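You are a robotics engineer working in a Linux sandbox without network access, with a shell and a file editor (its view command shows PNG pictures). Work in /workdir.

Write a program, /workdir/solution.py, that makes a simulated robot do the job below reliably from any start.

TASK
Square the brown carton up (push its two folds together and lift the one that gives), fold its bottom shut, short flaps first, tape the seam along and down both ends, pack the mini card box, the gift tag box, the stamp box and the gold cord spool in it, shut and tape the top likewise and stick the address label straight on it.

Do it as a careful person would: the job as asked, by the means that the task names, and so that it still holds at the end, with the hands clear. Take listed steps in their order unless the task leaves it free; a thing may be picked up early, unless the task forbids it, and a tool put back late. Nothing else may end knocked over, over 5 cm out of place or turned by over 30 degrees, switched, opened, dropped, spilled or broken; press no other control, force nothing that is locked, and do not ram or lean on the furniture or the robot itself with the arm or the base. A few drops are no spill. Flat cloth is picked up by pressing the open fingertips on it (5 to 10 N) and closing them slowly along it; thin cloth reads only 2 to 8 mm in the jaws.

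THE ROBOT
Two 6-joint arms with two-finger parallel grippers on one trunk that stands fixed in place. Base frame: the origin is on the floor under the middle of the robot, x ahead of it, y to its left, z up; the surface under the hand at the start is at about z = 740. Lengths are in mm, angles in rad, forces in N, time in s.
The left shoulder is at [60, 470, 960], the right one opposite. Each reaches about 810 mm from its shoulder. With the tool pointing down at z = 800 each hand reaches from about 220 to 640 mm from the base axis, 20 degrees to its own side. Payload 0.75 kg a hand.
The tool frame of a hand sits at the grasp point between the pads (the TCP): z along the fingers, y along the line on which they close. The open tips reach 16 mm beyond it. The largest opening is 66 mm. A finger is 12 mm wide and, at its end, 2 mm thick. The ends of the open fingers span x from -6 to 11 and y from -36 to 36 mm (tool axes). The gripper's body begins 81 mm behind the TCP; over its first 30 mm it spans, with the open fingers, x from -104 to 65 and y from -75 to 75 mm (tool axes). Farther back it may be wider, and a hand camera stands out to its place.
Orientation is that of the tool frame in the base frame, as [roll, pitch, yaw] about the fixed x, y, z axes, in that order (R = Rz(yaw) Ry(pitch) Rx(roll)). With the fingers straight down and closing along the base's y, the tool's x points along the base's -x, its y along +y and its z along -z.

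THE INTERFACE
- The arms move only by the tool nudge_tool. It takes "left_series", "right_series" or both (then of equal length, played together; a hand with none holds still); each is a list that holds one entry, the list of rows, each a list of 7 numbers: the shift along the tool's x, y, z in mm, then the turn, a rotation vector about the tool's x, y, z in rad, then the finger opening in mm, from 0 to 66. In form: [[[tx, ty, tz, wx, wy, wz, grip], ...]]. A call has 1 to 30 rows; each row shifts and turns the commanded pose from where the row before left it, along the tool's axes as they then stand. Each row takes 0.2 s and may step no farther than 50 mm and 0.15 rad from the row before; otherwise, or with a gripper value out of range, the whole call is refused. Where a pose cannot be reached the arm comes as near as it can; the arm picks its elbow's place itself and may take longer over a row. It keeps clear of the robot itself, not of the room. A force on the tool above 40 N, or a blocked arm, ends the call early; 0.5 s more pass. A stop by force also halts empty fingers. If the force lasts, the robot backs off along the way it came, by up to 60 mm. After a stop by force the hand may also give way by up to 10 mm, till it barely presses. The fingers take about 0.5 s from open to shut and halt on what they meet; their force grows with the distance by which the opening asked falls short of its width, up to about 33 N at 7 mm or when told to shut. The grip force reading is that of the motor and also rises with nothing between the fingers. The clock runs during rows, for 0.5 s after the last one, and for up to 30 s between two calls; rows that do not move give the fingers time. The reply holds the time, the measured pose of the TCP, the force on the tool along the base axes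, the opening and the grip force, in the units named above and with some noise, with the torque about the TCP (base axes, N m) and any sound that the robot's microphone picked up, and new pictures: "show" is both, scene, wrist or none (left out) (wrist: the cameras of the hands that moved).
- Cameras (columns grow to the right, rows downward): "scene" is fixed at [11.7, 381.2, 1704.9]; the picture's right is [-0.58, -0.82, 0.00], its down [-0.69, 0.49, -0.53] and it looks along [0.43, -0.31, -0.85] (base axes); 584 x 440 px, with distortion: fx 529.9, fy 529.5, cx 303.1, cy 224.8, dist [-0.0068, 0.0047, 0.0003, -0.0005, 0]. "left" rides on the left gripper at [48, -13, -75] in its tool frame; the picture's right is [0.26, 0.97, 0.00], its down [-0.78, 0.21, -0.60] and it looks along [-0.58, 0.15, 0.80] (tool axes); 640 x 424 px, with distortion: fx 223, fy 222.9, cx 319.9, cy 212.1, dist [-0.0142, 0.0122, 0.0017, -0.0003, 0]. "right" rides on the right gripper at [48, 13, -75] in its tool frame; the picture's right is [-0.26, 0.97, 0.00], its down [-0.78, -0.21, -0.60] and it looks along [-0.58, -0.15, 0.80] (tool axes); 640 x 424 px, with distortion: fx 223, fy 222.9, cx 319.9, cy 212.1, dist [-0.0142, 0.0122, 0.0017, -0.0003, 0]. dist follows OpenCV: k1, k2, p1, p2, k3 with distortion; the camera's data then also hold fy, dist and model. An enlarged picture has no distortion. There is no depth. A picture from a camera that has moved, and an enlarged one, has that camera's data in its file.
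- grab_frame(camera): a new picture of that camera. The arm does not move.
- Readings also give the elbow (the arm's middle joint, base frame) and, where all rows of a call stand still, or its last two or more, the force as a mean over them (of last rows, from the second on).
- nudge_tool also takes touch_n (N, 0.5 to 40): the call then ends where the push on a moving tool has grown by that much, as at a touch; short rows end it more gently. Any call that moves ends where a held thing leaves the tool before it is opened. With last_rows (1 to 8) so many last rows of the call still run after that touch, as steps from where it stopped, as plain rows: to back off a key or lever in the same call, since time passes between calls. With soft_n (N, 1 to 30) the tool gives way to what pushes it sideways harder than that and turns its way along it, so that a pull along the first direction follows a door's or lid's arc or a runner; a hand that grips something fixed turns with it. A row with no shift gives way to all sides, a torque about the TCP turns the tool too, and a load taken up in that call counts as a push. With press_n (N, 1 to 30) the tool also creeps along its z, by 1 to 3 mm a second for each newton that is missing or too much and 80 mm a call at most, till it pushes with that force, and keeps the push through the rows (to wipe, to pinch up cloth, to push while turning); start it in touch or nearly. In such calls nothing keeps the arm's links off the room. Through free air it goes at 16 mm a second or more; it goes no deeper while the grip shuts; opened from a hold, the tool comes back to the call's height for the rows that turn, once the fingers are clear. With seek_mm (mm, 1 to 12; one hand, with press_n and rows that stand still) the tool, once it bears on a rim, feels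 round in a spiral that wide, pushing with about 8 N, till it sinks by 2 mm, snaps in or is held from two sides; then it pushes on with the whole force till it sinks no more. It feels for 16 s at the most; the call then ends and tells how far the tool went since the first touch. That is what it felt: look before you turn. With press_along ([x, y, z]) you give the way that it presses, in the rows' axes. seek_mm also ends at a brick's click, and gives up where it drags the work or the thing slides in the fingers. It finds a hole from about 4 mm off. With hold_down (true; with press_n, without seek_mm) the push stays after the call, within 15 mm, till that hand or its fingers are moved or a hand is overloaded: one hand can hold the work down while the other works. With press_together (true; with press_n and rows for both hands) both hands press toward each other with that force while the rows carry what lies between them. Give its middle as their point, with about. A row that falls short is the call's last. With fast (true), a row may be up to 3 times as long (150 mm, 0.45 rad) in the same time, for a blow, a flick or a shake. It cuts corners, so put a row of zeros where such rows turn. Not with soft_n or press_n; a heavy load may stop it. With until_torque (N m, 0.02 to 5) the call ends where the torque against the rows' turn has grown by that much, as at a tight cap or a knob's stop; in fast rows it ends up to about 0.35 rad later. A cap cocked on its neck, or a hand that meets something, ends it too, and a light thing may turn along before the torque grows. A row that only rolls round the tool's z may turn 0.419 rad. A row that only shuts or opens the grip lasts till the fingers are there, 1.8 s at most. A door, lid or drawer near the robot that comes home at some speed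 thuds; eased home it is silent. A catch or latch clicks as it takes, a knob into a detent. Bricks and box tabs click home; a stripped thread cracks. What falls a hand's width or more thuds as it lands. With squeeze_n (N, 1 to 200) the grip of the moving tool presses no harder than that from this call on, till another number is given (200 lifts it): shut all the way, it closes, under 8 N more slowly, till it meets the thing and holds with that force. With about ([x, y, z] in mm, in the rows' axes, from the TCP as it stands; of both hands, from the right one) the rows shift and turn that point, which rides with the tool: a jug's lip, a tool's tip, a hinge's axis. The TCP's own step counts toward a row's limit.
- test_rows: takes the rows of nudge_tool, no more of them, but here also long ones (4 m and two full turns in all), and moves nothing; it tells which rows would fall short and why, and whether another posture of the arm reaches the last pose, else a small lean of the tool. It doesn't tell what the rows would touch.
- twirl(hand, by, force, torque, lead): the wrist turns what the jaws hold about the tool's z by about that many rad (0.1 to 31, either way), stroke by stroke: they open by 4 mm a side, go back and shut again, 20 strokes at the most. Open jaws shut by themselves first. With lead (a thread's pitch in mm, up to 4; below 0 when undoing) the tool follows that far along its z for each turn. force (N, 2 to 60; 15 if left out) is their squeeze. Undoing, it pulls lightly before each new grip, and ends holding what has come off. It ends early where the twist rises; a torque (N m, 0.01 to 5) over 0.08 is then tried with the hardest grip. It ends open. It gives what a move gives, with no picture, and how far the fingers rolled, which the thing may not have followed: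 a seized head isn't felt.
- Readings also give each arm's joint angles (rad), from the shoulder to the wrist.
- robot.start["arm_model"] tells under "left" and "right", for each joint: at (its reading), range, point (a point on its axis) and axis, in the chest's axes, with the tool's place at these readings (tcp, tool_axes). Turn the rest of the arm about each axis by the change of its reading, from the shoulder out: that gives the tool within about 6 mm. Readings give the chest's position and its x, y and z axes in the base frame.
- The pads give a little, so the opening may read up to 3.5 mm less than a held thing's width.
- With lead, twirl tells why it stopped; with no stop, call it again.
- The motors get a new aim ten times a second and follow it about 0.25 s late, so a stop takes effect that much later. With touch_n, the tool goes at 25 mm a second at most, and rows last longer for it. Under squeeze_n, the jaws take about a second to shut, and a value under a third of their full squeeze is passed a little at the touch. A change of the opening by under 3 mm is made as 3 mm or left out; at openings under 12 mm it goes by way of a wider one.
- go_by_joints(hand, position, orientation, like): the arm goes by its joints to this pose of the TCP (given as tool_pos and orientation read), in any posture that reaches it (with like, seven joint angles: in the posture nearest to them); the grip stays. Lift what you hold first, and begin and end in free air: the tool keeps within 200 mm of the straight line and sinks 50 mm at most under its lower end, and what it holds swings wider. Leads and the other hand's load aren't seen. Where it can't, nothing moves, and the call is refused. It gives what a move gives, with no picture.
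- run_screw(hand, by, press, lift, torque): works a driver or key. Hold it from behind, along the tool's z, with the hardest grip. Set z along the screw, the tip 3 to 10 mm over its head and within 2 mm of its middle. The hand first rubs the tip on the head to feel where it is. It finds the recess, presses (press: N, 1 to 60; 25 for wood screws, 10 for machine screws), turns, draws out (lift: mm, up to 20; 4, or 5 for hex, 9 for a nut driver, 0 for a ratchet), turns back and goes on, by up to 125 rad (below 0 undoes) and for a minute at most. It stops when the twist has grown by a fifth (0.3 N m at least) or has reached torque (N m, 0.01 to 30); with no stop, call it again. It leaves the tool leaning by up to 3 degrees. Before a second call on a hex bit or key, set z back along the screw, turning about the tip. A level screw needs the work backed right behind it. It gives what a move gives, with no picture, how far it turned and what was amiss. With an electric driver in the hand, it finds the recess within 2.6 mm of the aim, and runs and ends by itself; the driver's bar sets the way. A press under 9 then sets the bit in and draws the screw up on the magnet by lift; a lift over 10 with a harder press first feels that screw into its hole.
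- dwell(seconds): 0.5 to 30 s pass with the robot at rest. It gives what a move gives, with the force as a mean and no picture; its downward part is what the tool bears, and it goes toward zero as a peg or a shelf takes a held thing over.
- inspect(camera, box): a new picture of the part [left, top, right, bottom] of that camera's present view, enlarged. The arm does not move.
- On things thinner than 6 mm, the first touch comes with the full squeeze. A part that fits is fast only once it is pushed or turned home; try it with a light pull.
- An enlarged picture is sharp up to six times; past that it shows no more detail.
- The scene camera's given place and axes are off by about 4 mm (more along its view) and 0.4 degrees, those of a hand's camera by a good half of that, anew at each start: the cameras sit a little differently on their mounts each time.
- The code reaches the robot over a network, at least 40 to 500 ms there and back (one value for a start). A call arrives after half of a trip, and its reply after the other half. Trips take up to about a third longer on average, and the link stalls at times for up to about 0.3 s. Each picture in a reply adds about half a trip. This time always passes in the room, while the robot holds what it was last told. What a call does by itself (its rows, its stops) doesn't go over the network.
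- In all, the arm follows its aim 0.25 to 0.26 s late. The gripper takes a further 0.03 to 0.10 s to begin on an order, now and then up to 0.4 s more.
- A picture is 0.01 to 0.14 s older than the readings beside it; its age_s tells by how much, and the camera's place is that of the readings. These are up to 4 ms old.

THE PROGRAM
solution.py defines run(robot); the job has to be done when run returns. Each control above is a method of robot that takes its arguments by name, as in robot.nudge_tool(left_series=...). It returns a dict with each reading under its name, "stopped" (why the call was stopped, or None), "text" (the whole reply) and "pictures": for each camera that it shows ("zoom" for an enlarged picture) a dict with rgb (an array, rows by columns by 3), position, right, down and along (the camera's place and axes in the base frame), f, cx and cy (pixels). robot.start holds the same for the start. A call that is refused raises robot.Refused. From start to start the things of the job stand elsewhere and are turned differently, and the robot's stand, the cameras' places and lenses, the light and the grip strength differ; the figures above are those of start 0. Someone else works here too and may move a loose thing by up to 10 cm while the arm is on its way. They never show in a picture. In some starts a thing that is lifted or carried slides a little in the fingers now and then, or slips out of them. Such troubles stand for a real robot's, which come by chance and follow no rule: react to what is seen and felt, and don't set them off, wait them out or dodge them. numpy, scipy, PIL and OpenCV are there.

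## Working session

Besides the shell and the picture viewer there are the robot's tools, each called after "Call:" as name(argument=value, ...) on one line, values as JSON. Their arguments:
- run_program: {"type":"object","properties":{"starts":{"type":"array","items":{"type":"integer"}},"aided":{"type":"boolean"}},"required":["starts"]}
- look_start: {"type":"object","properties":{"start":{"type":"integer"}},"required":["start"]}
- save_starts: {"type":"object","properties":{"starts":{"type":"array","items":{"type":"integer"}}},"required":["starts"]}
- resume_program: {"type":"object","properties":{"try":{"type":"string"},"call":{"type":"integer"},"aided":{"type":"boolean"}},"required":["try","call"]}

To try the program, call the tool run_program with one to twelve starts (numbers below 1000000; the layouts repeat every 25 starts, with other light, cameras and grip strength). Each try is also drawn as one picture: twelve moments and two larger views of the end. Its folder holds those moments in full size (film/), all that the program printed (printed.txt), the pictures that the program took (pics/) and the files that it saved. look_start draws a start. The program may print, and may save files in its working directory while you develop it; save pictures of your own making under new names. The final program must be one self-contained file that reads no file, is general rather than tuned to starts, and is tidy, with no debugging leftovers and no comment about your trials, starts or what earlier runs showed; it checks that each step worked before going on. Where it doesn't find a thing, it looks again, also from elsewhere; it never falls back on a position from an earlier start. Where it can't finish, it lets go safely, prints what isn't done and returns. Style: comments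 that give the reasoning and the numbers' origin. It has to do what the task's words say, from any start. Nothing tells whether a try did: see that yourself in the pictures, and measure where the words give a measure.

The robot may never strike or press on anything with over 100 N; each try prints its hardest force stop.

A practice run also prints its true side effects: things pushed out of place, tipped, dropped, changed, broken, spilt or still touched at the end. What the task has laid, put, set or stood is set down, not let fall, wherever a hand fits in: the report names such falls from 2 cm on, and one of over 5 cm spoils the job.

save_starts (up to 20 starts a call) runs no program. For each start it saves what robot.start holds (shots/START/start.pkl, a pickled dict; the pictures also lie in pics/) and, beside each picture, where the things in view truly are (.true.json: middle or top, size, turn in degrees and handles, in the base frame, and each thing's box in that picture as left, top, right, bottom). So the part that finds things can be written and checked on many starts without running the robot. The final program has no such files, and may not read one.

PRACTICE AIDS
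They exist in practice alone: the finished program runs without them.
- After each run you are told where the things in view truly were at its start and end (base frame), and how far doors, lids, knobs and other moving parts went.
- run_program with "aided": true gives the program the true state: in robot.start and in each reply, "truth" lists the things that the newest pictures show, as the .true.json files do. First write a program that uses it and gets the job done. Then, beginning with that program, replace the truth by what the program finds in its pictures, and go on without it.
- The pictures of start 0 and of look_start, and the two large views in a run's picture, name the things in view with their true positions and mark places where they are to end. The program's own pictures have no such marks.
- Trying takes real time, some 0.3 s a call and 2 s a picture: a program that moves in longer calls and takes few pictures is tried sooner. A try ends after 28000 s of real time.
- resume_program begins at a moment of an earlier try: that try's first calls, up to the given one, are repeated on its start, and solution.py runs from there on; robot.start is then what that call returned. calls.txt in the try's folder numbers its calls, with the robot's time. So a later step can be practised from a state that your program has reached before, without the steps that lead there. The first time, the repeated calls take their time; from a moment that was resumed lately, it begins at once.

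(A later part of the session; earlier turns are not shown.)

```bash
cd /workdir; cat src/d_cal.py src/e_plan.py
```

```text
# ---------------------------------------------------------------------------
# Calibration. The joint readings are off by constant angles and every camera sits a little off its stated
# place. The leaflet is rich in corners and stands still, so all cameras look at it, the hands from six
# postures each, and the errors are those that make all rays to the same corner meet.
# ---------------------------------------------------------------------------
LEAFLET_MIDDLE_Z = TABLE + 130      # it leans back about 25 degrees behind the work place
LEAFLET_LEAN = 25 * DEG
# Camera place, row of the picture that sees the leaflet (degrees below its middle) and roll of the view,
# for the left hand; the right one mirrors them. They spread all six joint angles widely.
SURVEY = [((320, 450, 1150), -30, -80), ((250, 430, 1240), 10, -70), ((280, 130, 1070), -30, -10),
          ((420, 210, 1240), -30, 10), ((300, 260, 1190), -30, 70), ((410, 370, 1190), -30, 100)]


def gaze(arm, eye, target, row, roll):
    """Tool pose that puts its camera at `eye` and sees `target` at the given row angle, clear of the fingers."""
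    seen = arm.camera[:3, :3] @ unit([-0.03 * arm.chain.side, np.tan(row), 1])
    R = axes(np.asarray(target, float) - eye, x=-Z) @ rz(roll) @ axes(seen, x=X).T
    return pose(eye - R @ arm.camera[:3, 3], R)


def find_leaflet(view):
    """Middle of the dark print on white that stands behind the work place."""
    rgb = view.rgb.astype(np.float32)
    grey = rgb.mean(-1)
    paper = cv2.morphologyEx(rgb, cv2.MORPH_CLOSE, np.ones((5, 5)))
    white = (paper[..., 2] > 0.68 * paper[..., 0]) & (paper.mean(-1) > np.median(grey))
    rows, columns = np.nonzero(white & (grey < 0.85 * paper.mean(-1)))
    P = view.hit(np.c_[columns, rows], LEAFLET_MIDDLE_Z)
    P = P[(P[:, 0] > 600) & (P[:, 0] < 1050) & (np.abs(P[:, 1]) < 400)]
    if len(P) < 30:
        return np.array([800.0, 0.0, LEAFLET_MIDDLE_Z])
    return np.median(P, 0)


def leaflet_tracks(views, middle):
    """Pixels of the same leaflet corners in many views: arrays of corner number, view number and pixel."""
    u, v = np.meshgrid(np.arange(-330, 330, 0.8), np.arange(-260, 260, 0.8))
    plane = middle - u[..., None] * Y - v[..., None] * np.array([np.sin(LEAFLET_LEAN), 0, np.cos(LEAFLET_LEAN)])
    sift = cv2.SIFT_create(2500, contrastThreshold=0.02)
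    maps, flats, keys = [], [], []
    for view in views:
        # Drawn onto the leaflet's rough plane, all views look alike whatever their slant.
        maps.append(view.project(plane).astype(np.float32))
        grey = sample(cv2.cvtColor(view.rgb, cv2.COLOR_RGB2GRAY), maps[-1]).astype(np.float32)
        flats.append(np.clip(grey * 220 / max(np.percentile(grey, 97), 20), 0, 255).astype(np.uint8))
        mask = cv2.erode(view.holds(maps[-1]).astype(np.uint8), np.ones((9, 9))) * (cv2.blur(flats[-1], (21, 21)) > 60)
        points, codes = sift.detectAndCompute(flats[-1], mask.astype(np.uint8))
        keys.append((np.array([p.pt for p in points], np.float32), codes))

    def link(a, b):
        if min(len(keys[a][0]), len(keys[b][0])) < 20:
            return None, []
        pairs = cv2.BFMatcher().knnMatch(keys[a][1], keys[b][1], k=2)
        i, j = np.array([(m.queryIdx, m.trainIdx) for m, n in pairs if m.distance < 0.8 * n.distance], int).reshape(-1, 2).T
        H, good = cv2.findHomography(keys[a][0][i], keys[b][0][j], cv2.RANSAC, 2.5) if len(i) > 12 else (None, None)
        return (H, keys[a][0][i[good.ravel() > 0]]) if H is not None and good.sum() >= 15 else (None, [])

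    def detail(image):
        image = image.astype(np.float32)
        wide = cv2.GaussianBlur(image, (0, 0), 7)
        return np.clip(128 + 200 * (cv2.GaussianBlur(image, (0, 0), 1.0) - wide) / (wide + 25), 0, 255).astype(np.uint8)

    richest = np.argsort([-len(k[0]) * (view.name != "scene") for k, view in zip(keys, views)])[:3]
    links = max(([link(a, b) for b in range(len(views))] for a in richest),
                key=lambda found: sum(np.sqrt(len(p)) for _, p in found) - np.sqrt(max(len(p) for _, p in found)))
    first = int(np.argmax([len(p) for _, p in links]))
    shared = np.concatenate([p for k, (_, p) in enumerate(links) if k != first and len(p)] or [np.zeros((0, 2))])
    if len(shared) < 60:
        raise Trouble("the cameras found too little in common to calibrate the arms")
    mask = np.zeros(u.shape, np.uint8)
    mask[tuple(shared[:, ::-1].astype(int).T)] = 1
    base = detail(flats[first])
    corners = cv2.goodFeaturesToTrack(base, 160, 0.02, 14, mask=cv2.dilate(mask, np.ones((17, 17))), blockSize=9)
    tracks = []
    for k, (H, _) in enumerate(links):
        if H is None:
            continue
        over = detail(cv2.warpPerspective(flats[k], H, u.shape[::-1], flags=cv2.INTER_LINEAR | cv2.WARP_INVERSE_MAP))
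        moved, found, _ = cv2.calcOpticalFlowPyrLK(base, over, corners, None, winSize=(25, 25), maxLevel=1)
        places = sample(maps[k], cv2.perspectiveTransform(moved, H)[:, 0])
        for n, (a, b) in enumerate(zip(corners[:, 0], moved[:, 0])):
            patches = [cv2.getRectSubPix(image, (25, 25), tuple(map(float, p))) for image, p in ((base, a), (over, b))]
            if found[n] and np.linalg.norm(a - b) < 8 and cv2.matchTemplate(*patches, cv2.TM_CCOEFF_NORMED)[0, 0] > 0.8:
                tracks.append((n, k, *places[n]))
    tracks = np.array(tracks)
    tracks = tracks[np.bincount(tracks[:, 0].astype(int))[tracks[:, 0].astype(int)] >= 4]
    return np.unique(tracks[:, 0], return_inverse=True)[1], tracks[:, 1].astype(int), tracks[:, 2:]


def adjust(rig, views, angles, tracks):
    """Bundle adjustment: sets joint offsets and camera mounts, and returns the corners and the rays' miss (mm)."""
    corner, seen_in, pixels = tracks
    local = np.zeros((len(corner), 3))
    for k, view in enumerate(views):
        local[seen_in == k] = view.rays(pixels[seen_in == k]) @ view.T[:3, :3]
    stated = camera_pose(rig.lenses["scene"])
    # Expected size of each error, from the robot's description; then a small error of each single view,
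    # for the arm's flex. A view counts as much as some 20 corners, since its corners err together.
    one_arm = np.r_[np.array([1.5, 1.2, 1.2, 4, 3, 4]) * DEG, [2.0] * 3, [0.25 * DEG] * 3]
    spread = np.r_[one_arm, one_arm, 3, 3, 5, [0.4 * DEG] * 3, np.tile([0.06 * DEG] * 3, len(views))]
    weight = np.sqrt(20 / np.maximum(np.bincount(seen_in), 20))[seen_in] / 0.15

    def misses(x):
        x = x * spread
        cameras = []
        for view, q, wobble in zip(views, angles, x[30:].reshape(-1, 3)):
            if view.name == "scene":
                T = stated @ pose(x[24:27], rot(x[27:30]))
            else:
                arm, e = rig.arms[view.name], x[12 * HANDS.index(view.name):]
                T = arm.chain.forward(q + e[:6]) @ arm.camera @ pose(e[6:9], rot(e[9:12])) @ pose(R=rot(wobble))
            cameras.append(T)
        cameras = np.array(cameras)[seen_in]
        d, eye = np.einsum("nij,nj->ni", cameras[:, :3, :3], local), cameras[:, :3, 3]
        across = np.eye(3) - d[:, :, None] * d[:, None, :]
        A, b = np.zeros((corner.max() + 1, 3, 3)), np.zeros((corner.max() + 1, 3))
        np.add.at(A, corner, across * trust[:, None, None])
        np.add.at(b, corner, np.einsum("nij,nj->ni", across, eye) * trust[:, None])
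        points = np.linalg.solve(A + 1e-9 * np.eye(3), b[..., None])[..., 0]
        return np.einsum("nij,nj->ni", across, points[corner] - eye), points

    x, trust = np.zeros(len(spread)), np.ones(len(corner))
    for _ in range(4):
        x = least_squares(lambda x: np.r_[(misses(x)[0] * (weight * np.sqrt(trust))[:, None]).ravel(), x], x,
                          method="lm", max_nfev=5 * len(x)).x
        miss = np.linalg.norm(misses(x)[0], axis=1)
        trust = 1 / (1 + (miss / (2.5 * np.median(miss))) ** 4)
    points = misses(x)[1]
    x = x * spread
    for k, h in enumerate(HANDS):
        arm, e = rig.arms[h], x[12 * k:]
        arm.aim_q = arm.aim_q + e[:6] - arm.offset
        arm.offset, arm.mount = e[:6], pose(e[6:9], rot(e[9:12]))
    rig.scene_pose = stated @ pose(x[24:27], rot(x[27:30]))
    return points, np.median(miss)


def calibrate(rig):
    """Returns a box that covers the leaflet."""
    middle = find_leaflet(rig.look("scene"))
    outline = middle + np.array([[s * 65, t * 220, s * 140] for s in (-1, 1) for t in (-1, 1)])
    views, angles = [], []
    for h, arm in rig.arms.items():
        # Rows count from the commanded pose, which the readings do not tell; a move to a given pose fixes it.
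        rig.jump(h, arm.q - [0, 0.05, 0, 0, 0, 0])
    for number, (eye, row, roll) in enumerate(SURVEY):
        goals = {}
        for h, arm in rig.arms.items():
            side = arm.chain.side
            T = gaze(arm, np.array(eye) * [1, side, 1], middle, row * DEG, side * roll * DEG)
            goals[h] = [arm.chain.inverse(T, flip=False)]
        rig.play(rig.rows_of(**goals))
        rig.call("dwell", seconds=0.6)      # a picture is older than its readings, so the arms must be at rest
        for h in HANDS + ("scene",) * (number in (0, 2)):
            views.append(rig.look(h, outline, margin=1.0))
            angles.append(rig.arms[h].read_q if h != "scene" else None)
    tracks = leaflet_tracks(views, middle)
    counts = np.bincount(tracks[1], minlength=len(views))
    points, miss = adjust(rig, views, angles, tracks)
    for h in HANDS:
        if sum(n >= 15 for n, view in zip(counts, views) if view.name == h) < 4 or miss > 1.0:
            raise Trouble("the %s arm could not be calibrated" % h)
    middle = np.median(points, 0)
    return box(pose(middle, axes(np.linalg.svd(points - middle, full_matrices=False)[2][2], y=Z)), [-230, -170, -5], [230, 170, 5])


# ---------------------------------------------------------------------------
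# Keeping clear. An arm is covered by balls, everything else by boxes (pose, half size).
# ---------------------------------------------------------------------------
TIP = 16.0      # the fingertips reach this far beyond the TCP


def tip_pose(point, R):
    """Tool pose that has the middle of its fingertips at this point."""
    return pose(np.asarray(point, float) - TIP * R[:, 2], R)


def box(T, low, high):
    """The box between two corners given in the frame T."""
    low, high = np.array(low, float), np.array(high, float)
    return T @ pose((low + high) / 2), np.abs(high - low) / 2


def cylinder(T, radius, low, high):
    """As box, round the z axis of T; its half size has only two numbers."""
    return T @ pose((low + high) / 2 * Z), np.array([radius, (high - low) / 2])


def placed(T, solids):
    return [(T @ F, half) for F, half in solids]


def box_corners(boxes):
    signs = np.array([[i, j, k] for i in (-1, 1) for j in (-1, 1) for k in (-1, 1)])
    return np.concatenate([at(T, signs * half) for T, half in boxes])


def hand_balls(width, side):
    """Rows of x, y, z, radius (tool frame) and the clearance wanted, which is least near the fingertips."""
    balls = [(2, j * width / 2, TIP - 3, 6, -12) for j in (-1, 1)]      # the tips themselves are meant to touch
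    for back in (9, 16, 25, 36, 50, 66, 82):
        # Seen in the hand cameras: a finger widens and thickens by 0.39 mm for each mm behind its tip.
        wide, thick = min(4 + 0.39 * back, 28), min(2 + 0.39 * back, 26)
        balls += [(i * (wide - thick / 2), j * (width + thick) / 2, TIP - back, thick / 2, 0.12 * (back - 9))
                  for i in (-1, 0, 1) for j in (-1, 1)]
    balls += [(x, y, -86, 14, 10) for x in (-8, 8) for y in (-62, -40, -14, 14, 40, 62)]               # rail
    balls += [(x, y, -78, 5, 10) for x in (-16, 16) for y in (-71, 71)]
    balls += [(56, -13 * side, -81, 15, 10), (35, -13 * side, -95, 14, 10)]                            # camera
    balls += [(x, y, z, 20, 10) for x in (-50, -74, -98) for y in (-9, 9) for z in (-108, -132)]       # bracket
    balls += [(0, 0, -120, 28, 12), (0, 0, -160, 38, 12), (0, 0, -200, 44, 12)]                        # wrist
    return np.array(balls, float)


def arm_balls(arm, Q, width=None, laden=True):
    """Middles (postures x balls x 3), radii and wanted clearances of an arm and of what it carries."""
    chain, Q = arm.chain, np.atleast_2d(Q)
    hand = hand_balls(arm.grip if width is None else width, chain.side)
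    if laden and arm.carried is not None:
        hand = np.vstack([hand, arm.carried])
    upper = Rotation.from_euler("ZY", np.c_[Q[:, 0], Q[:, 1] + chain.crook]).as_matrix()
    fore = Rotation.from_euler("ZY", np.c_[Q[:, 0], Q[:, 1] + Q[:, 2]]).as_matrix()
    R = fore @ Rotation.from_euler("ZYZ", Q[:, 3:]).as_matrix()
    elbow = chain.shoulder + chain.upper * upper[:, :, 2]
    wrist = elbow + chain.fore * fore[:, :, 2]
    share = np.linspace(0, 0.84, 6)[None, :, None]
    middles = np.concatenate([wrist[:, None] + (hand[:, :3] + chain.hand * Z) @ R.transpose(0, 2, 1),
                              elbow[:, None] + share * (wrist - elbow)[:, None]], 1)
    return middles, np.r_[hand[:, 3], [42.0] * 6], np.r_[hand[:, 4], [15.0] * 6]


class Obstacles:
    def __init__(self, boxes, other=None):
        """other: the balls of the other arm, as arm_balls gives them for one posture."""
        self.frames = np.array([inv(T)[:3] for T, _ in boxes])
        self.halves = np.array([half for _, half in boxes])
        self.other = other

    def beside(self, other):
        both = copy.copy(self)
        both.other = other
        return both

    def distance(self, P):
        """From each point to the nearest obstacle; below zero inside one."""
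        local = (P @ self.frames[:, :, :3].reshape(-1, 3).T).reshape(P.shape[:-1] + (-1, 3)) + self.frames[:, :, 3]
        beyond = np.abs(local) - self.halves
        d = (np.linalg.norm(np.maximum(beyond, 0), axis=-1) + np.minimum(beyond.max(-1), 0)).min(-1)
        if self.other is not None:
            middles, radii, _ = self.other
            apart = cdist(P.reshape(-1, 3), middles[0]) - radii - 12     # the robot keeps a margin to itself
            d = np.minimum(d, apart.min(-1).reshape(d.shape))
        return d

    def crowding(self, balls):
        """For each posture, by how much (mm) the arm comes nearer than it should."""
        middles, radii, wanted = balls
        return (radii + wanted - self.distance(middles)).max(-1)


def leans(z, spread, step=10):
    """Directions up to `spread` degrees from z, each with a cost that is 1 at 30 degrees."""
    R = axes(z, x=[0.3, 0.1, 1])
    return [((tilt / 30) ** 2, R @ rz(a) @ ry(tilt * DEG) @ Z) for tilt in np.arange(0, spread + 1, step)
            for a in np.linspace(0, 2 * np.pi, max(1, round(360 * np.sin(tilt * DEG) / step)), endpoint=False)]


def stances(z, spread, closing=None, step=10):
    """Tool rotations that lean from z, with costs; they close as nearly as can be along `closing`, or any way."""
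    if closing is not None:
        return [(cost, axes(d, y=s * np.asarray(closing))) for cost, d in leans(z, spread, step) for s in (1, -1)]
    return [(cost, axes(d, x=[0.3, 0.1, 1]) @ rz(a * DEG)) for cost, d in leans(z, spread, step) for a in range(0, 360, 30)]


def strain(arm, q):
    """Cost of a posture near a joint stop, near the stretched arm or with the wrist straight."""
    chain = arm.chain
    room = min(chain.room(q), chain.room(q - arm.offset), abs(q[4]) - 8 * DEG) / DEG
    spare = (chain.upper + chain.fore) * (1 - np.cos((q[2] - chain.crook) / 2))       # mm of reach that are left
    return 100.0 if room < 4 or spare < 12 else max(0.0, 18 - room, (32 - spare) * 0.8) ** 2 / 150


def choose(arm, options, path, scenes, width=None, limit=12.0, steady=True):
    """The best of the options (cost, choice): path(choice) gives tool poses, each to keep clear of its scene.

    Returns the cost and the choice; 3 mm of missing clearance cost as much as a lean of 30 degrees.
    """
    best, chosen, known = limit, None, {}

    def rate(k, T):
        key = (k, T.round(3).tobytes())      # many options share their first or their last pose
        if key not in known:
            q = arm.solve(T)
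            cost = strain(arm, q)
            if cost < best:
                scene = scenes if isinstance(scenes, Obstacles) else scenes[k]
                cost += max(0.0, scene.crowding(arm_balls(arm, q, width))[0]) / 3
            known[key] = cost, q
        return known[key]

    for cost, choice in sorted(options, key=lambda option: option[0]):
        if cost >= best:
            break
        poses, worst, Q = path(choice), 0.0, {}
        for k in [0, len(poses) - 1] + list(range(1, len(poses) - 1)):
            extra, Q[k] = rate(k, poses[k])
            worst = max(worst, extra)
            if cost + worst >= best:
                break
        else:
            steps = np.abs(np.diff([Q[k] for k in sorted(Q)], axis=0))
            cost += worst + 0.03 * np.abs(Q[0] - arm.aim_q).sum() + 0.1 * steps.sum() + 100 * (steady and (steps > 1.2).any())
            if cost < best:
                best, chosen = cost, choice
    return best, chosen


def choose_both(arms, tasks, scenes, width=None, limit=12.0):
    """As choose, for two arms that move together; tasks has options and path by hand. Each has first pick once."""
    best, chosen = 2 * limit, None
    for first, second in (HANDS, HANDS[::-1]):
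        cost, choice = choose(arms[first], *tasks[first], scenes, width, min(limit, best))
        if choice is None:
            break
        shared = [scene.beside(arm_balls(arms[first], arms[first].solve(T), width)) for scene, T in zip(scenes, tasks[first][1](choice))]
        more, other = choose(arms[second], *tasks[second], shared, width, min(limit, best - cost))
        if other is not None:
            best, chosen = cost + more, {first: choice, second: other}
    return best, chosen


def route(arm, goal, scene):
    """Postures through which the arm gets to the goal. Each of its balls keeps 15 mm more than wanted (20 mm at least),
    except near the ends, where it may be as close as it is there."""
    start = arm.aim_q
    ends, radii, wanted = arm_balls(arm, [start, goal])
    spare = scene.distance(ends) - radii - 2

    def free(a, b):
        middles = arm_balls(arm, np.linspace(a, b, int(np.abs(a - b).max() / 0.035) + 3))[0]
        needed = (spare + 0.06 * np.linalg.norm(middles[:, None] - ends, axis=-1)).min(1)
        return bool((scene.distance(middles) - radii >= np.minimum(np.maximum(wanted + 15, 20), needed)).all())

    def length(*postures):
        return sum(np.linalg.norm((a - b) * [1, 1, 1, 0.4, 0.4, 0.3]) for a, b in zip(postures, postures[1:]))

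    if free(start, goal):
        return [goal]
    dice = np.random.default_rng(0)
    for scatter in (0.25, 0.5):
        # Ways round lie mostly above the straight way, where shoulder and elbow are drawn up.
        stops = start + dice.uniform(-0.1, 1.1, (120, 1)) * (goal - start) + scatter * dice.normal([0, -0.7, -0.4, 0, 0, 0], 1, (120, 6))
        stops = sorted((q for q in stops if arm.chain.room(q) > 0.1 and q[4] * np.sign(goal[4]) > 0.25), key=lambda q: length(start, q, goal))
        outs, ins = [], []
        for q in stops:
            out, home = free(start, q), free(q, goal)
            if out and home:
                return [q, goal]
            outs += [q] * out
            ins += [q] * home
        for a, b in sorted(((a, b) for a in outs for b in ins), key=lambda pair: length(start, *pair, goal))[:60]:
            if free(a, b):
                return [a, b, goal]
    raise Trouble("the %s arm finds no free way" % arm.name)
```

```bash
cd /workdir; cat src/f_things.py src/g_see.py
```

```text
# ---------------------------------------------------------------------------
# The things. Their sizes were measured in enlarged pictures.
# ---------------------------------------------------------------------------
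BOARD = 3.5
LONG, SHORT, FLAP = 220.0, 160.0, 80.0
WALL_HALF = (47.0, 50.5)        # half height of the short and of the long walls: the long flaps shut over the short ones


class Carton:
    """Four walls round the z axis of the frame T: 0 and 2 are the short ones, at +x and -x, 1 and 3 the long ones.

    skew is the angle between neighbouring walls (90 degrees when square). folds[end, wall] is how far a flap is
    folded in, and taped[end] whether tape lies on that end. End 0 is at +z, and is always the end being worked on.
    """

    def __init__(self, T, skew, folds, taped=(False, False)):
        self.T, self.skew, self.folds, self.taped = T, skew, np.array(folds, float), taped

    def but(self, T=None, skew=None, folds=None, taped=None):
        """A copy with these changes; folds (new angles by wall) and taped are those of end 0."""
        other = Carton(self.T if T is None else T, self.skew if skew is None else skew, self.folds,
                       self.taped if taped is None else (taped, self.taped[1]))
        for wall, angle in (folds or {}).items():
            other.folds[0, wall] = angle
        return other

    def upended(self):
        """The same carton with its ends' numbers swapped, by half a turn of the frame about x."""
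        return Carton(self.T @ pose(R=rx(np.pi)), np.pi - self.skew, self.folds[::-1][:, [0, 3, 2, 1]], self.taped[::-1])

    def sheared(self, skew, held):
        """The carton at another skew, with this wall where it was."""
        other = self.but(skew=skew)
        return other.but(T=self.wall(held) @ inv(other.wall(held)) @ other.T)

    def wall(self, i):
        """Frame in the middle of a wall's board: x points outward, y along the wall."""
        R = rz((self.skew - np.pi / 2, np.pi / 2)[i % 2] + np.pi * (i // 2))
        middle = (LONG / 2 * X, SHORT / 2 * level(self.skew))[i % 2] * (1, -1)[i // 2]
        return self.T @ pose(middle + R[:, 0] * BOARD / 2, R)

    def flap(self, i, angle=None, end=0):
        """Frame in the middle of a flap's fold: x points out of its outer face, z to its free edge."""
        angle = self.folds[end, i] if angle is None else angle
        return self.wall(i) @ pose(R=rx(np.pi * end)) @ pose(WALL_HALF[i % 2] * Z, ry(-angle))

    def walls(self):
        return [(self.wall(i), np.array([BOARD / 2, (SHORT, LONG)[i % 2] / 2, WALL_HALF[i % 2]])) for i in range(4)]

    def plate(self, i, angle=None, end=0, length=FLAP):
        half = (SHORT, LONG)[i % 2] / 2 - BOARD
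        return box(self.flap(i, angle, end), [-BOARD / 2, -half, 0], [BOARD / 2, half, length])

    def boxes(self, stubs=()):
        """Walls and flaps; of the flaps of end 0 that are named in stubs, which a hand works on, only the inner half."""
        return self.walls() + [self.plate(i, None, end, FLAP / (1 + (end == 0 and i in stubs))) for i in range(4) for end in (0, 1)]

    def solids(self):
        """All that shows edges. The tape is 48 mm wide and reaches halfway down the walls."""
        x, z = LONG / 2 + BOARD + 0.3, WALL_HALF[1] + BOARD + 0.3
        return self.boxes() + [box(self.T, [-x, -24, 0], [x, 24, sign * z]) for taped, sign in zip(self.taped, (1, -1)) if taped]

    def thing(self):
        """The carton as a rigid Thing, in a level frame at its middle."""
        solids = placed(pose(-self.T[:3, 3]), self.solids())
        return Thing(solids, {"brown": np.array([T[:3, 3] for T, _ in solids[:4]])}, solids, self.T[2, 3] - TABLE, ASKEW)

    def carried(self, F):
        """The carton when that level frame has gone to F."""
        return self.but(T=F @ pose(R=self.T[:3, :3]))

    def outline(self):
        return box_corners(self.boxes())

    def middle(self):
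        """Middle of gravity."""
        plates = self.boxes()
        return np.average([T[:3, 3] for T, _ in plates], 0, [half.prod() for _, half in plates])

    def floor(self):
        """Frame on the table under the wall that the carton lies on: x along it, y toward the top flaps."""
        return pose([*self.wall(3)[:2, 3], TABLE], rz(heading(self.T[:3, 0])))

    def on_table(self, clear=0.0):
        return self.but(T=shifted(self.T, (TABLE + clear - self.outline()[:, 2].min()) * Z))

    def mishaps(self):
        """What the carton may have become when a step went wrong: sheared, or toppled over one of its sides."""
        sheared = [self.but(skew=skew * DEG) for skew in (2, 14, 28, 44, 60, 76, 92, 108, 124) if not any(self.taped)]
        toppled = [self.but(T=self.T @ pose(R=rot(axis * sign * np.pi / 2))) for axis in np.eye(3) for sign in (1, -1) if abs(self.T[2, :3] @ axis) < 0.5]
        return [carton.on_table() for carton in sheared + toppled]


def lying_carton(floor, skew, folds=np.zeros((2, 4))):
    """The carton on a long wall, bottom flaps toward the robot."""
    return Carton(floor @ pose(SHORT / 2 * np.array([np.cos(skew), 0, np.sin(skew)]) + BOARD * Z, rx(np.pi / 2)), skew, folds)


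# The tape gun's frame: origin in the middle of its roller, x from the handle to the roller, z along the roller,
# upward as it lies on its side.
ROLLER = 11.8
GUN_HEIGHT = 30.0
GUN_ROLL = np.array([-104.5, 58.5, 0])


def gun_balls():
    """As hand_balls, in the gun's frame; the roller itself is left out, since it is meant to touch."""
    rim = [(*(GUN_ROLL + 40 * level(a))[:2], z, 15, 6) for a in np.arange(8) * np.pi / 4 for z in (-15, 14)]
    return np.array(rim + [(x, 31, 0, 19, 8) for x in (-200, -230, -260, -285)] + [(-38, 12, z, 16, 2) for z in (-14, 10)], float)


GUN_TIP = np.array([-182.0, 31, -16])


def gun_grip(tilt):
    """The hand takes the handle just behind the roll, where the weight twists the grip least, leaning forward (degrees)."""
    return tip_pose(GUN_TIP + [0.7 * tilt, 0, 0], axes(ry(-tilt * DEG) @ -Z, y=-Y))


GUN_MIDDLE = np.array([-120.0, 50, 0])
GUN_HELD = np.array([-182.0, 31, -5])


def gun_pose(roller, elevation, way):
    """The gun upright, with its handle pointing along `way` and raised by the elevation (degrees)."""
    return pose(roller, axes(np.cross(Z, way), x=-np.cos(elevation * DEG) * way - np.sin(elevation * DEG) * Z))


# Size of each of the goods, and its place in the carton: toward the left arm, across and above the floor. They
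# are piled up at one end, so that the short flap at the other end has room to be creased.
GOODS = {"mini card box": ((120, 56, 34), (34, 38, 0)), "gift tag box": ((104, 54, 28), (36, -38, 0)),
         "stamp box": ((70, 48, 30), (35, 38, 34)), "gold cord spool": ((46, 46, 34), (35, -38, 28))}
ON_GOODS = 108      # degrees at which the other short flap comes to lie on the pile


def good_balls(size):
    """As hand_balls, in the frame on the middle of a good's foot."""
    r = size[2] / 2
    return np.array([(x * (size[0] / 2 - r + 3), y * (size[1] / 2 - r + 3), r, r, 4) for x in (-1, 0, 1) for y in (-1, 1)])


LABEL = (114.0, 76.0)       # its frame, and the feeder's, lies on the middle of the edge that sticks out, with x along the label
PINCH = np.array([13.0, 0, 0])      # where it is held; some 22 mm of it stick out
DROOP = 21 * DEG                    # by how much its far end bends down when it is held level


def hanging_label(F, droop):
    """The edges of the label that is pinched in the frame F, bent like a beam under its own weight, and the frame of its free end."""
    edges, length, half = [], (LABEL[0] - PINCH[0]) / 4, LABEL[1] / 2
    for bend in np.diff(1 - (1 - np.array([0, 1, 3, 5, 7]) / 8) ** 3):
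        F = F @ pose(R=ry(bend * droop)) @ pose(length * X)
        edges += [box(F, [-length, y, 0], [0, y, 0]) for y in (-half, half)]
    return edges + [box(F, [0, -half, 0], [0, half, 0])], F


# A thing in its own frame: the solids whose edges show, points on it by their colour, the boxes to keep clear of,
# the frame's height above the table, and the turns (degrees) that are tried in a search for it.
Thing = namedtuple("Thing", "solids patches bulk height turns")
ASKEW, ANY_WAY = range(-42, 43, 7), range(0, 180, 10)


def grid(xs, ys, z):
    return np.array([(x, y, z) for x in xs for y in ys], float)


def ring(middle, radius):
    return np.array([middle + radius * level(a) for a in np.arange(10) * np.pi / 5])


def good(name, colour):
    x, y, z = GOODS[name][0]
    body = [box(HERE, [-x / 2, -y / 2, 0], [x / 2, y / 2, z])]
    return Thing(body, {colour: grid(np.linspace(8 - x / 2, x / 2 - 8, 6), np.linspace(8 - y / 2, y / 2 - 8, 4), z)}, body, 4, ANY_WAY)


SHEET, FEEDER = box(HERE, [0, -LABEL[1] / 2, 0], [LABEL[0], LABEL[1] / 2, 0.3]), box(HERE, [24, -60, -75], [142, 60, 0])
TRAY = box(HERE, [-95, -135, 0], [95, 135, 7])
PAPER = {"white": grid(np.linspace(6, LABEL[0] - 6, 6), (-33, -11, 11, 33), 0)}
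THINGS = {
    "mini card box": good("mini card box", "blue"), "gift tag box": good("gift tag box", "green"), "stamp box": good("stamp box", "red"),
    "gold cord spool": good("gold cord spool", "brown")._replace(
        solids=[cylinder(HERE, *sizes) for sizes in ((23, 32, 34), (23, 0, 2), (20, 2, 32), (3.5, 30, 34.2))], turns=[0]),
    "tray": Thing([TRAY], {"grey": np.r_[grid((-84, 84), range(-120, 121, 30), 5), grid(range(-60, 61, 30), (-126, 126), 5)]}, [TRAY], 0, ANY_WAY),
    "tape gun": Thing([cylinder(pose(GUN_ROLL), *sizes) for sizes in ((53.5, -24, 24), (36.5, 20, 25), (14, 20, 28))]
                      + [cylinder(HERE, ROLLER, -25, 25), box(HERE, [-299, 20.5, -15], [-164, 41.5, 13])],
                      {"red": np.r_[ring(GUN_ROLL + 25 * Z, 25), grid(range(-290, -170, 12), [31], 10)], "amber": ring(GUN_ROLL + 24 * Z, 46)},
                      [box(pose(GUN_ROLL, rz(a * DEG)), [-54, -22, -30], [54, 22, 28]) for a in (0, 45, 90, 135)]
                      + [box(HERE, [-60, -14, -30], [13, 40, 26]), box(HERE, [-302, 19, -19], [-140, 43, 17])], GUN_HEIGHT, ASKEW),
    "label": Thing([SHEET], PAPER, [], 2 * (WALL_HALF[1] + BOARD), ANY_WAY),
    "label feeder": Thing([SHEET, FEEDER], PAPER | {"dark": np.r_[grid(range(45, 136, 18), (-50, 50), 0), grid([130], (-25, 0, 25), 0)]}, [FEEDER], 75, ASKEW)}

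# ---------------------------------------------------------------------------
# Seeing. The carton has nearly the table's colour, so things are measured by their edges: a model of boxes
# and cylinders is moved till its visible edges lie on edges in the pictures.
# ---------------------------------------------------------------------------
FOUND, GONE = 0.48, 0.33      # shares of a model's edges on edges of the picture: a true match has about 0.7, chance 0.2
TURNS = 12      # directions into which edges are sorted
# Bounds on log(red / green) and on log(blue / green). The cameras' colour casts shift these by less than 0.1.
COLOURS = {"blue": (-9, -0.1, 0.2, 9), "green": (-9, -0.35, -9, -0.15), "red": (0.6, 9, -0.4, 9), "amber": (0.26, 0.7, -9, -0.52),
           "brown": (0.08, 0.36, -0.6, -0.17), "grey": (-0.22, 0.14, -0.16, 0.2), "white": (-0.2, 0.2, -0.17, 0.2), "dark": (-0.25, 0.16, -0.16, 0.25)}


def stroke(angle, reach):
    """Filter that averages along a line."""
    v, u = np.mgrid[-reach:reach + 1, -reach:reach + 1]
    weight = np.maximum(0, 1 - np.abs(v * np.cos(angle) - u * np.sin(angle))) * (np.hypot(u, v) <= reach + 0.3)
    return (weight / weight.sum()).astype(np.float32)


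def find_edges(rgb):
    """For each direction across an edge, the pixels on such edges. Wood grain and shadows are soft and are left out."""
    tone = cv2.GaussianBlur(np.sqrt(rgb.astype(np.float32) + 60), (0, 0), 0.7)
    tone -= cv2.GaussianBlur(tone, (0, 0), 2.2)
    du, dv = (cv2.Sobel(tone, -1, *order, scale=1 / 8) for order in ((1, 0), (0, 1)))
    angles = np.arange(TURNS) * np.pi / TURNS
    slopes = []
    for a in angles:
        slope = cv2.filter2D(cv2.addWeighted(du, np.cos(a), dv, np.sin(a), 0), -1, stroke(a + np.pi / 2, 5))
        slopes.append(cv2.sqrt(cv2.transform(slope * slope, np.ones((1, 3)))))
    steepest = np.max(slopes, 0)
    floor = np.maximum(np.maximum(0.7 * steepest, 0.45 * cv2.dilate(steepest, np.ones((7, 7)))), 2.2 * np.median(steepest[::4, ::4]))
    return [(slope >= cv2.dilate(slope, (stroke(a, 2) > 0.08).astype(np.uint8))) & (slope > floor) for a, slope in zip(angles, slopes)]


class Sight:
    """A view made ready for fitting: how far each pixel is from an edge of each direction, and what the arms hide."""

    def __init__(self, view, arms):
        self.view = view
        self.apart = np.vstack([cv2.distanceTransform(np.uint8(~e), cv2.DIST_L2, cv2.DIST_MASK_PRECISE) for e in find_edges(view.rgb)]) ** 2
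        self.depth = np.full(view.rgb.shape[:2], 1e4, np.float32)
        balls = np.vstack([np.c_[at(inv(view.T), middles[0]), radii] for middles, radii, _ in (arm_balls(arm, arm.q, arm.width, False) for arm in arms)])
        for x, y, z, radius in balls[np.argsort(-balls[:, 2])]:
            if z > radius + 10:
                spot = view.f * np.array([x, y]) / z + view.centre
                cv2.circle(self.depth, tuple(map(int, spot)), int(view.f * (1.15 * radius + 2) / z), z, -1)
        self.depth[:4] = self.depth[-4:] = self.depth[:, :4] = self.depth[:, -4:] = 0
        self.tone = np.log(cv2.GaussianBlur(view.rgb, (0, 0), 1.0).astype(np.float32) + 8)
        self.wood = np.median(np.r_[self.tone[self.coloured(self.tone, "brown"), 1], np.log(130)])

    def coloured(self, tone, colour):
        red, blue = tone[..., 0] - tone[..., 1], tone[..., 2] - tone[..., 1]
        a, b, c, d = COLOURS[colour]
        like = (red > a) & (red < b) & (blue > c) & (blue < d)
        return like & ((tone[..., 1] > self.wood - 0.1) == (colour == "white")) if colour in ("white", "dark") else like

    def tones(self, P):
        return sample(self.tone, self.view.project(P))

    def shows(self, P):
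        """Whether points are in the picture and not behind an arm."""
        return sample(self.depth, self.view.project(P)) > np.abs((P - self.view.eye) @ self.view.T[:3, 2])

    def normals(self, P, along):
        step = self.view.project(P + along) - self.view.project(P)
        angle = np.arctan2(step[:, 0], -step[:, 1])
        return np.c_[np.cos(angle), np.sin(angle)], np.round(angle / np.pi * TURNS) % TURNS

    def misses(self, P, normal, turn):
        """How far (mm) the points are from the nearest edge of their direction: across their own edge, and in all."""
        view = self.view
        uv = np.clip(view.project(P), 2, view.size - 3)
        uv[..., 1] += turn * view.size[1]
        before, behind = sample(self.apart, uv - normal), sample(self.apart, uv + normal)
        scale = np.maximum((P - view.eye) @ view.T[:3, 2], 1) / view.f
        return (before - behind) / 4 * scale, np.sqrt(np.maximum((before + behind) / 2 - 1.5, 0)) * scale


def solid_edges(half, eye, step):
    """Points on the edges of a box, or on the rims and the outline of a cylinder, and their directions."""
    def spaced(reach):
        count = int(2 * reach / step + 0.5)
        return (np.arange(count) + 0.5) * 2 * reach / max(count, 1) - reach

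    if len(half) == 3:
        rows = [(np.roll([s, a * half[k - 2], b * half[k - 1]], k), np.eye(3)[k]) for k in range(3) for a in (-1, 1) for b in (-1, 1) for s in spaced(half[k])]
    else:
        radius, height = half
        grazing = np.arccos(min(1.0, radius / np.hypot(*eye[:2])))
        rows = [(radius * level(a) + z * Z, level(a + np.pi / 2)) for a in spaced(np.pi * radius) / radius for z in (-height, height)]
        rows += [(radius * level(heading(eye) + a) + z * Z, Z) for a in (-grazing, grazing) for z in spaced(height)]
    return np.reshape(rows, (-1, 2, 3)).transpose(1, 0, 2)


def unhidden(P, eye, solids):
    """Whether the eye sees the points past the solids, which count as 0.4 mm smaller so as not to hide their own edges."""
    free = np.ones(len(P), bool)
    for T, half in solids:
        p, half = at(inv(T), P), np.maximum(half - 0.4, 0.02)
        d = at(inv(T), eye) - p + 1e-6
        flat = slice(0 if len(half) == 3 else -1, None)
        middle, reach = -p[:, flat] / d[:, flat], half[flat] / np.abs(d[:, flat])
        enter, leave = (middle - reach).max(1), (middle + reach).min(1)
        if len(half) == 2:
            square = (d[:, :2] ** 2).sum(1)
            middle = -(p[:, :2] * d[:, :2]).sum(1) / square
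            reach = np.sqrt(np.maximum(middle ** 2 - ((p[:, :2] ** 2).sum(1) - half[0] ** 2) / square, 0))
            enter, leave = np.maximum(enter, middle - reach), np.minimum(leave, middle + reach)
        free &= np.maximum(enter, 0) >= np.minimum(leave, 1)
    return free


class Outline:
    """The edges of some solids that one sight shows past the solids in `screens`."""

    def __init__(self, sight, solids, screens, step):
        eye = sight.view.eye
        pieces = [solid_edges(half, at(inv(T), eye), step) for T, half in solids]
        self.sight, self.owner = sight, np.repeat(np.arange(len(solids)), [piece.shape[1] for piece in pieces])
        self.local, along = np.concatenate(pieces, 1)
        P = self.points(solids)
        along = np.einsum("nij,nj->ni", np.array([T[:3, :3] for T, _ in solids])[self.owner], along)
        seen = unhidden(P, eye, screens) & ((P - eye) @ sight.view.T[:3, 2] > 20)
        self.owner, self.local, self.P = self.owner[seen], self.local[seen], P[seen]
        self.normal, self.turn = sight.normals(self.P, along[seen])

    def points(self, solids):
        frames = np.array([T for T, _ in solids])[self.owner]
        return np.einsum("nij,nj->ni", frames[:, :3, :3], self.local) + frames[:, :3, 3]

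    def across(self):
        """The directions in which the points have to move by 1 mm to cross their edges by 1 mm in the picture."""
        view = self.sight.view
        slant = ((view.project(self.P) - view.centre) * self.normal).sum(1) / view.f
        return np.c_[self.normal, -slant] @ view.T[:3, :3].T

    def hits(self, P=None, within=1.5):
        """For each point, whether it is in view, and how well (0 to 1) it lies on an edge."""
        P = self.P if P is None else P
        shown = self.sight.shows(P)
        return shown, shown * np.exp(-0.5 * (self.sight.misses(P, self.normal, self.turn)[1] / within) ** 2)

    def score(self, P=None, within=1.5):
        """Points on edges, less what chance would give."""
        shown, hit = self.hits(P, within)
        return (hit - (0.17 + 0.04 * within) * shown).sum(-1)


def fit(sights, shape, spread, others, step=6.0, tries=400):
    """The numbers x, each about as large as its spread, for which the solids shape(x) best match the sights.

    Random tries are scored, and the best of them are drawn onto the nearest edges with ever less tolerance. With several
    sights, each may also be shifted by some 2 mm, which is what the calibration leaves.
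    Returns x, the score, and the share of the visible edges that were found, which tends to 0.4 where few are in view.
    """
    count, dice = len(spread), np.random.default_rng(0)
    spread = np.r_[spread, np.full(3 * len(sights), 2.0 if len(sights) > 1 else 0.01)]
    x = np.zeros(len(spread))       # in units of the spread
    for tolerances in ((10, 7, 5, 3.5, 2.5, 2), (4, 2.5, 1.8, 1.5, 1.5)):
        solids = shape((x * spread)[:count])
        nudged = [shape((x * spread)[:count] + 0.01 * change) for change in np.diag(spread[:count])]
        outlines, slopes = [Outline(sight, solids, solids + others, step) for sight in sights], []
        for k, outline in enumerate(outlines):
            slope = np.zeros((len(x),) + outline.P.shape)
            slope[:count] = [(outline.points(some) - outline.P) / 0.01 for some in nudged]
            slope[count + 3 * k:count + 3 * k + 3] = spread[-1] * np.eye(3)[:, None]
            slopes.append(slope)
        base = np.r_[x[:count], 0 * x[count:]]

        def placed(xs):
            return [(outline, outline.P + np.tensordot(xs - base, slope, 1)) for outline, slope in zip(outlines, slopes)]

        def best(xs, number, within):
            return xs[np.argsort(0.5 * (xs ** 2).sum(1) - sum(outline.score(P, within) for outline, P in placed(xs)))[:number]]

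        xs = x[None]
        if tries:
            xs = np.vstack([x, best(np.pad(dice.normal(size=(tries, count)), ((0, 0), (0, len(x) - count))), 15, 5.0)])
        J = np.vstack([np.einsum("kni,ni->nk", slope, outline.across()) for outline, slope in zip(outlines, slopes)])
        for tolerance in tolerances:
            across, apart, shown = np.concatenate([(*o.sight.misses(P, o.normal, o.turn), o.sight.shows(P)) for o, P in placed(xs)], -1)
            weighted = J.T * (shown / (1 + (apart / tolerance) ** 2) ** 2 / tolerance ** 2)[:, None]
            xs = xs + np.linalg.solve(weighted @ J + np.eye(len(x)), weighted @ across[..., None] - xs[..., None])[..., 0]
        x, tries = best(xs, 1, 1.5)[0], 0
    shown, hit = np.concatenate([outline.hits(P) for outline, P in placed(x)], 1)
    return (x * spread)[:count], sum(outline.score(P) for outline, P in placed(x)), (hit.sum() + 4) / (shown.sum() + 10)


def moved(T, x):
    """The frame shifted by x[:3] and turned by x[3:6] (degrees), along and about the base's axes."""
    return pose(T[:3, 3] + x[:3], rot(np.asarray(x[3:6]) * DEG) @ T[:3, :3])


def search(sights, thing, T, reach, step):
    """The two likeliest frames of a thing, of those that are T shifted along the table within the reach, and turned."""
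    shifts = np.mgrid[-reach:reach + 1:5.0, -reach:reach + 1:5.0, :1].reshape(3, -1, 1).transpose(1, 2, 0)
    found = []
    for turn in thing.turns:
        F = moved(T, [0, 0, 0, 0, 0, turn])
        like = np.mean([sight.coloured(sight.tones(at(F, P) + shifts), colour).mean(-1) for sight in sights for colour, P in thing.patches.items()], 0)
        near = like > 0.7 * like.max() - 1e-6
        outlines = [Outline(sight, placed(F, thing.solids), placed(F, thing.solids), step) for sight in sights]
        like = 0.5 * like[near] + 2 * sum(o.score(o.P + shifts[near], 4.0) for o in outlines) / (sum(len(o.P) for o in outlines) + 1)
        found.append((like.max(), shifted(F, shifts[near][like.argmax(), 0])))
    return [F for _, F in sorted(found, key=lambda pair: -pair[0])[:2]]


def colour_share(sights, T, patches, others):
    """The share of each patch that some sight shows in its colour, of what is in view; the mean of these."""
    shares = []
    for colour, points in patches.items():
        P = at(T, points)
        shown = np.array([sight.shows(P) & unhidden(P, sight.view.eye, others) for sight in sights])
        right = shown & [sight.coloured(sight.tones(P), colour) for sight in sights]
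        shares += [right.any(0).sum() / shown.any(0).sum()] if shown.any(0).mean() > 0.25 else []
    return np.mean(shares or 0.0)


def match(sights, thing, T, others, reach, step=6.0):
    """The best frame for a thing that lies level, at T or within the reach of it, and the shares of its edges and of its
    colours that are seen there."""
    fits = []
    for F in [T] + search(sights, thing, T, reach, step * step / 3.5):
        x, score, share = fit(sights, lambda x: placed(moved(F, x), thing.solids), [5, 5, 2, 0.3, 0.3, 4], others, step)
        colours = colour_share(sights, moved(F, x), thing.patches, others)
        fits.append((max(score, 0) * (0.2 + colours) * (1.15 if F is T else 1), moved(F, x), share, colours))
    return max(fits, key=lambda found: found[0])[1:]


def find(*where):
    """As match, but gives just the frame, or None if the thing is not there."""
    F, share, colours = match(*where)
    return F if share > max(FOUND, 1.1 - colours) else None


def fit_carton(sights, guess, others):
    """The carton near the guess, its score and the share of its edges that were found."""
    def refined(carton, tries):
        def varied(x):
            return carton.but(T=moved(carton.T, x), skew=carton.skew + x[6] * DEG, folds=dict(enumerate(carton.folds[0] + x[7:] * DEG)))

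        spread = [8, 8, 1, 0.2, 0.2, 3] + [0.3] * 5 if carton.skew < 4 * DEG else [8, 8, 3, 1, 1, 3, 4] + [0.3 if carton.taped[0] else 6] * 4
        x, score, share = fit(sights, lambda x: varied(x).solids(), spread, others, 12.0, tries)
        return varied(x), score, share

    carton, score, share = refined(refined(guess, 400)[0], 200)
    if share < GONE or carton.skew < 45 * DEG or carton.taped[0]:
        return carton, score, share
    # A flap may stand far from where it was expected, so each is tried at all its angles.
    angles = np.arange(-60, 140, 2.5) * DEG
    for wall in (1, 3, 0, 2):
        if wall == 0 and carton.folds[0, [1, 3]].min() > 35 * DEG:
            break       # the long flaps hide the short ones
        screens = others + [carton.plate(i, end=end) for i in range(4) for end in (0, 1) if (i, end) != (wall, 0)] + carton.walls()
        votes = np.zeros(len(angles))
        for sight in sights:
            outline = Outline(sight, [carton.plate(wall, a) for a in angles], screens, 24.0)
            shown, hit = outline.hits(within=2.5)
            votes += np.bincount(outline.owner, hit - 0.3 * shown, len(angles))
        if votes.max() > 4 + votes[np.abs(angles - carton.folds[0, wall]) < 4 * DEG].max(initial=0):
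            other = refined(carton.but(folds={wall: angles[votes.argmax()]}), 0)
            if other[1] > score + 12:
                carton, score, share = other
    return carton, score, share


def search_carton(sights, guesses, others, reach):
    """As fit_carton, for a carton that is shaped like one of the guesses but may stand well off its place. The open tube
    looks alike from both ends, so a later guess has to be clearly better than an earlier one."""
    best = None, 0, 0
    for guess in guesses:
        for F in search(sights, guess.thing(), pose(guess.T[:3, 3]), reach, 40.0):
            best = max(best, fit_carton(sights, guess.carried(F), others), key=lambda found: found[1] * (1.1 if found is best else 1))
    return best


def tape_gaps(sights, carton, others):
    """At how many of 21 places, along the seam of end 0 and down both walls, the tape is seen to be missing.

    In light and in shade, log(red / blue) is higher by 0.6 or more on the tape than on the board beside it.
    """
    top, end = WALL_HALF[1] + BOARD + 1, LONG / 2 + BOARD + 1
    places = np.array([(x, 0, top) for x in np.linspace(-104, 104, 15)] + [(x, 0, top - down) for x in (-end, end) for down in (12, 22, 32)])
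    P = at(carton.T, (places[:, None] + np.outer([-13, 13, -42, 42], Y)).reshape(-1, 3))
    seen, taped = np.zeros((2, len(places)), bool)
    for sight in sights:
        toward = at(inv(carton.T), sight.view.eye) - places
        facing = np.where(places[:, 2] == top, toward[:, 2], toward[:, 0] * np.sign(places[:, 0])) > 0.25 * np.linalg.norm(toward, axis=1)
        shown = facing & (sight.shows(P) & unhidden(P, sight.view.eye, others)).reshape(-1, 4).all(1)
        yellow = (sight.tones(P) @ [1, 0, -1]).reshape(-1, 4)
        seen |= shown
        taped |= shown & (yellow[:, :2].min(1) - yellow[:, 2:].mean(1) > 0.33)
    NOTE("tape", "".join("-.T"[int(a) + int(b)] for a, b in zip(seen, taped)))
    return (seen & ~taped).sum()
```

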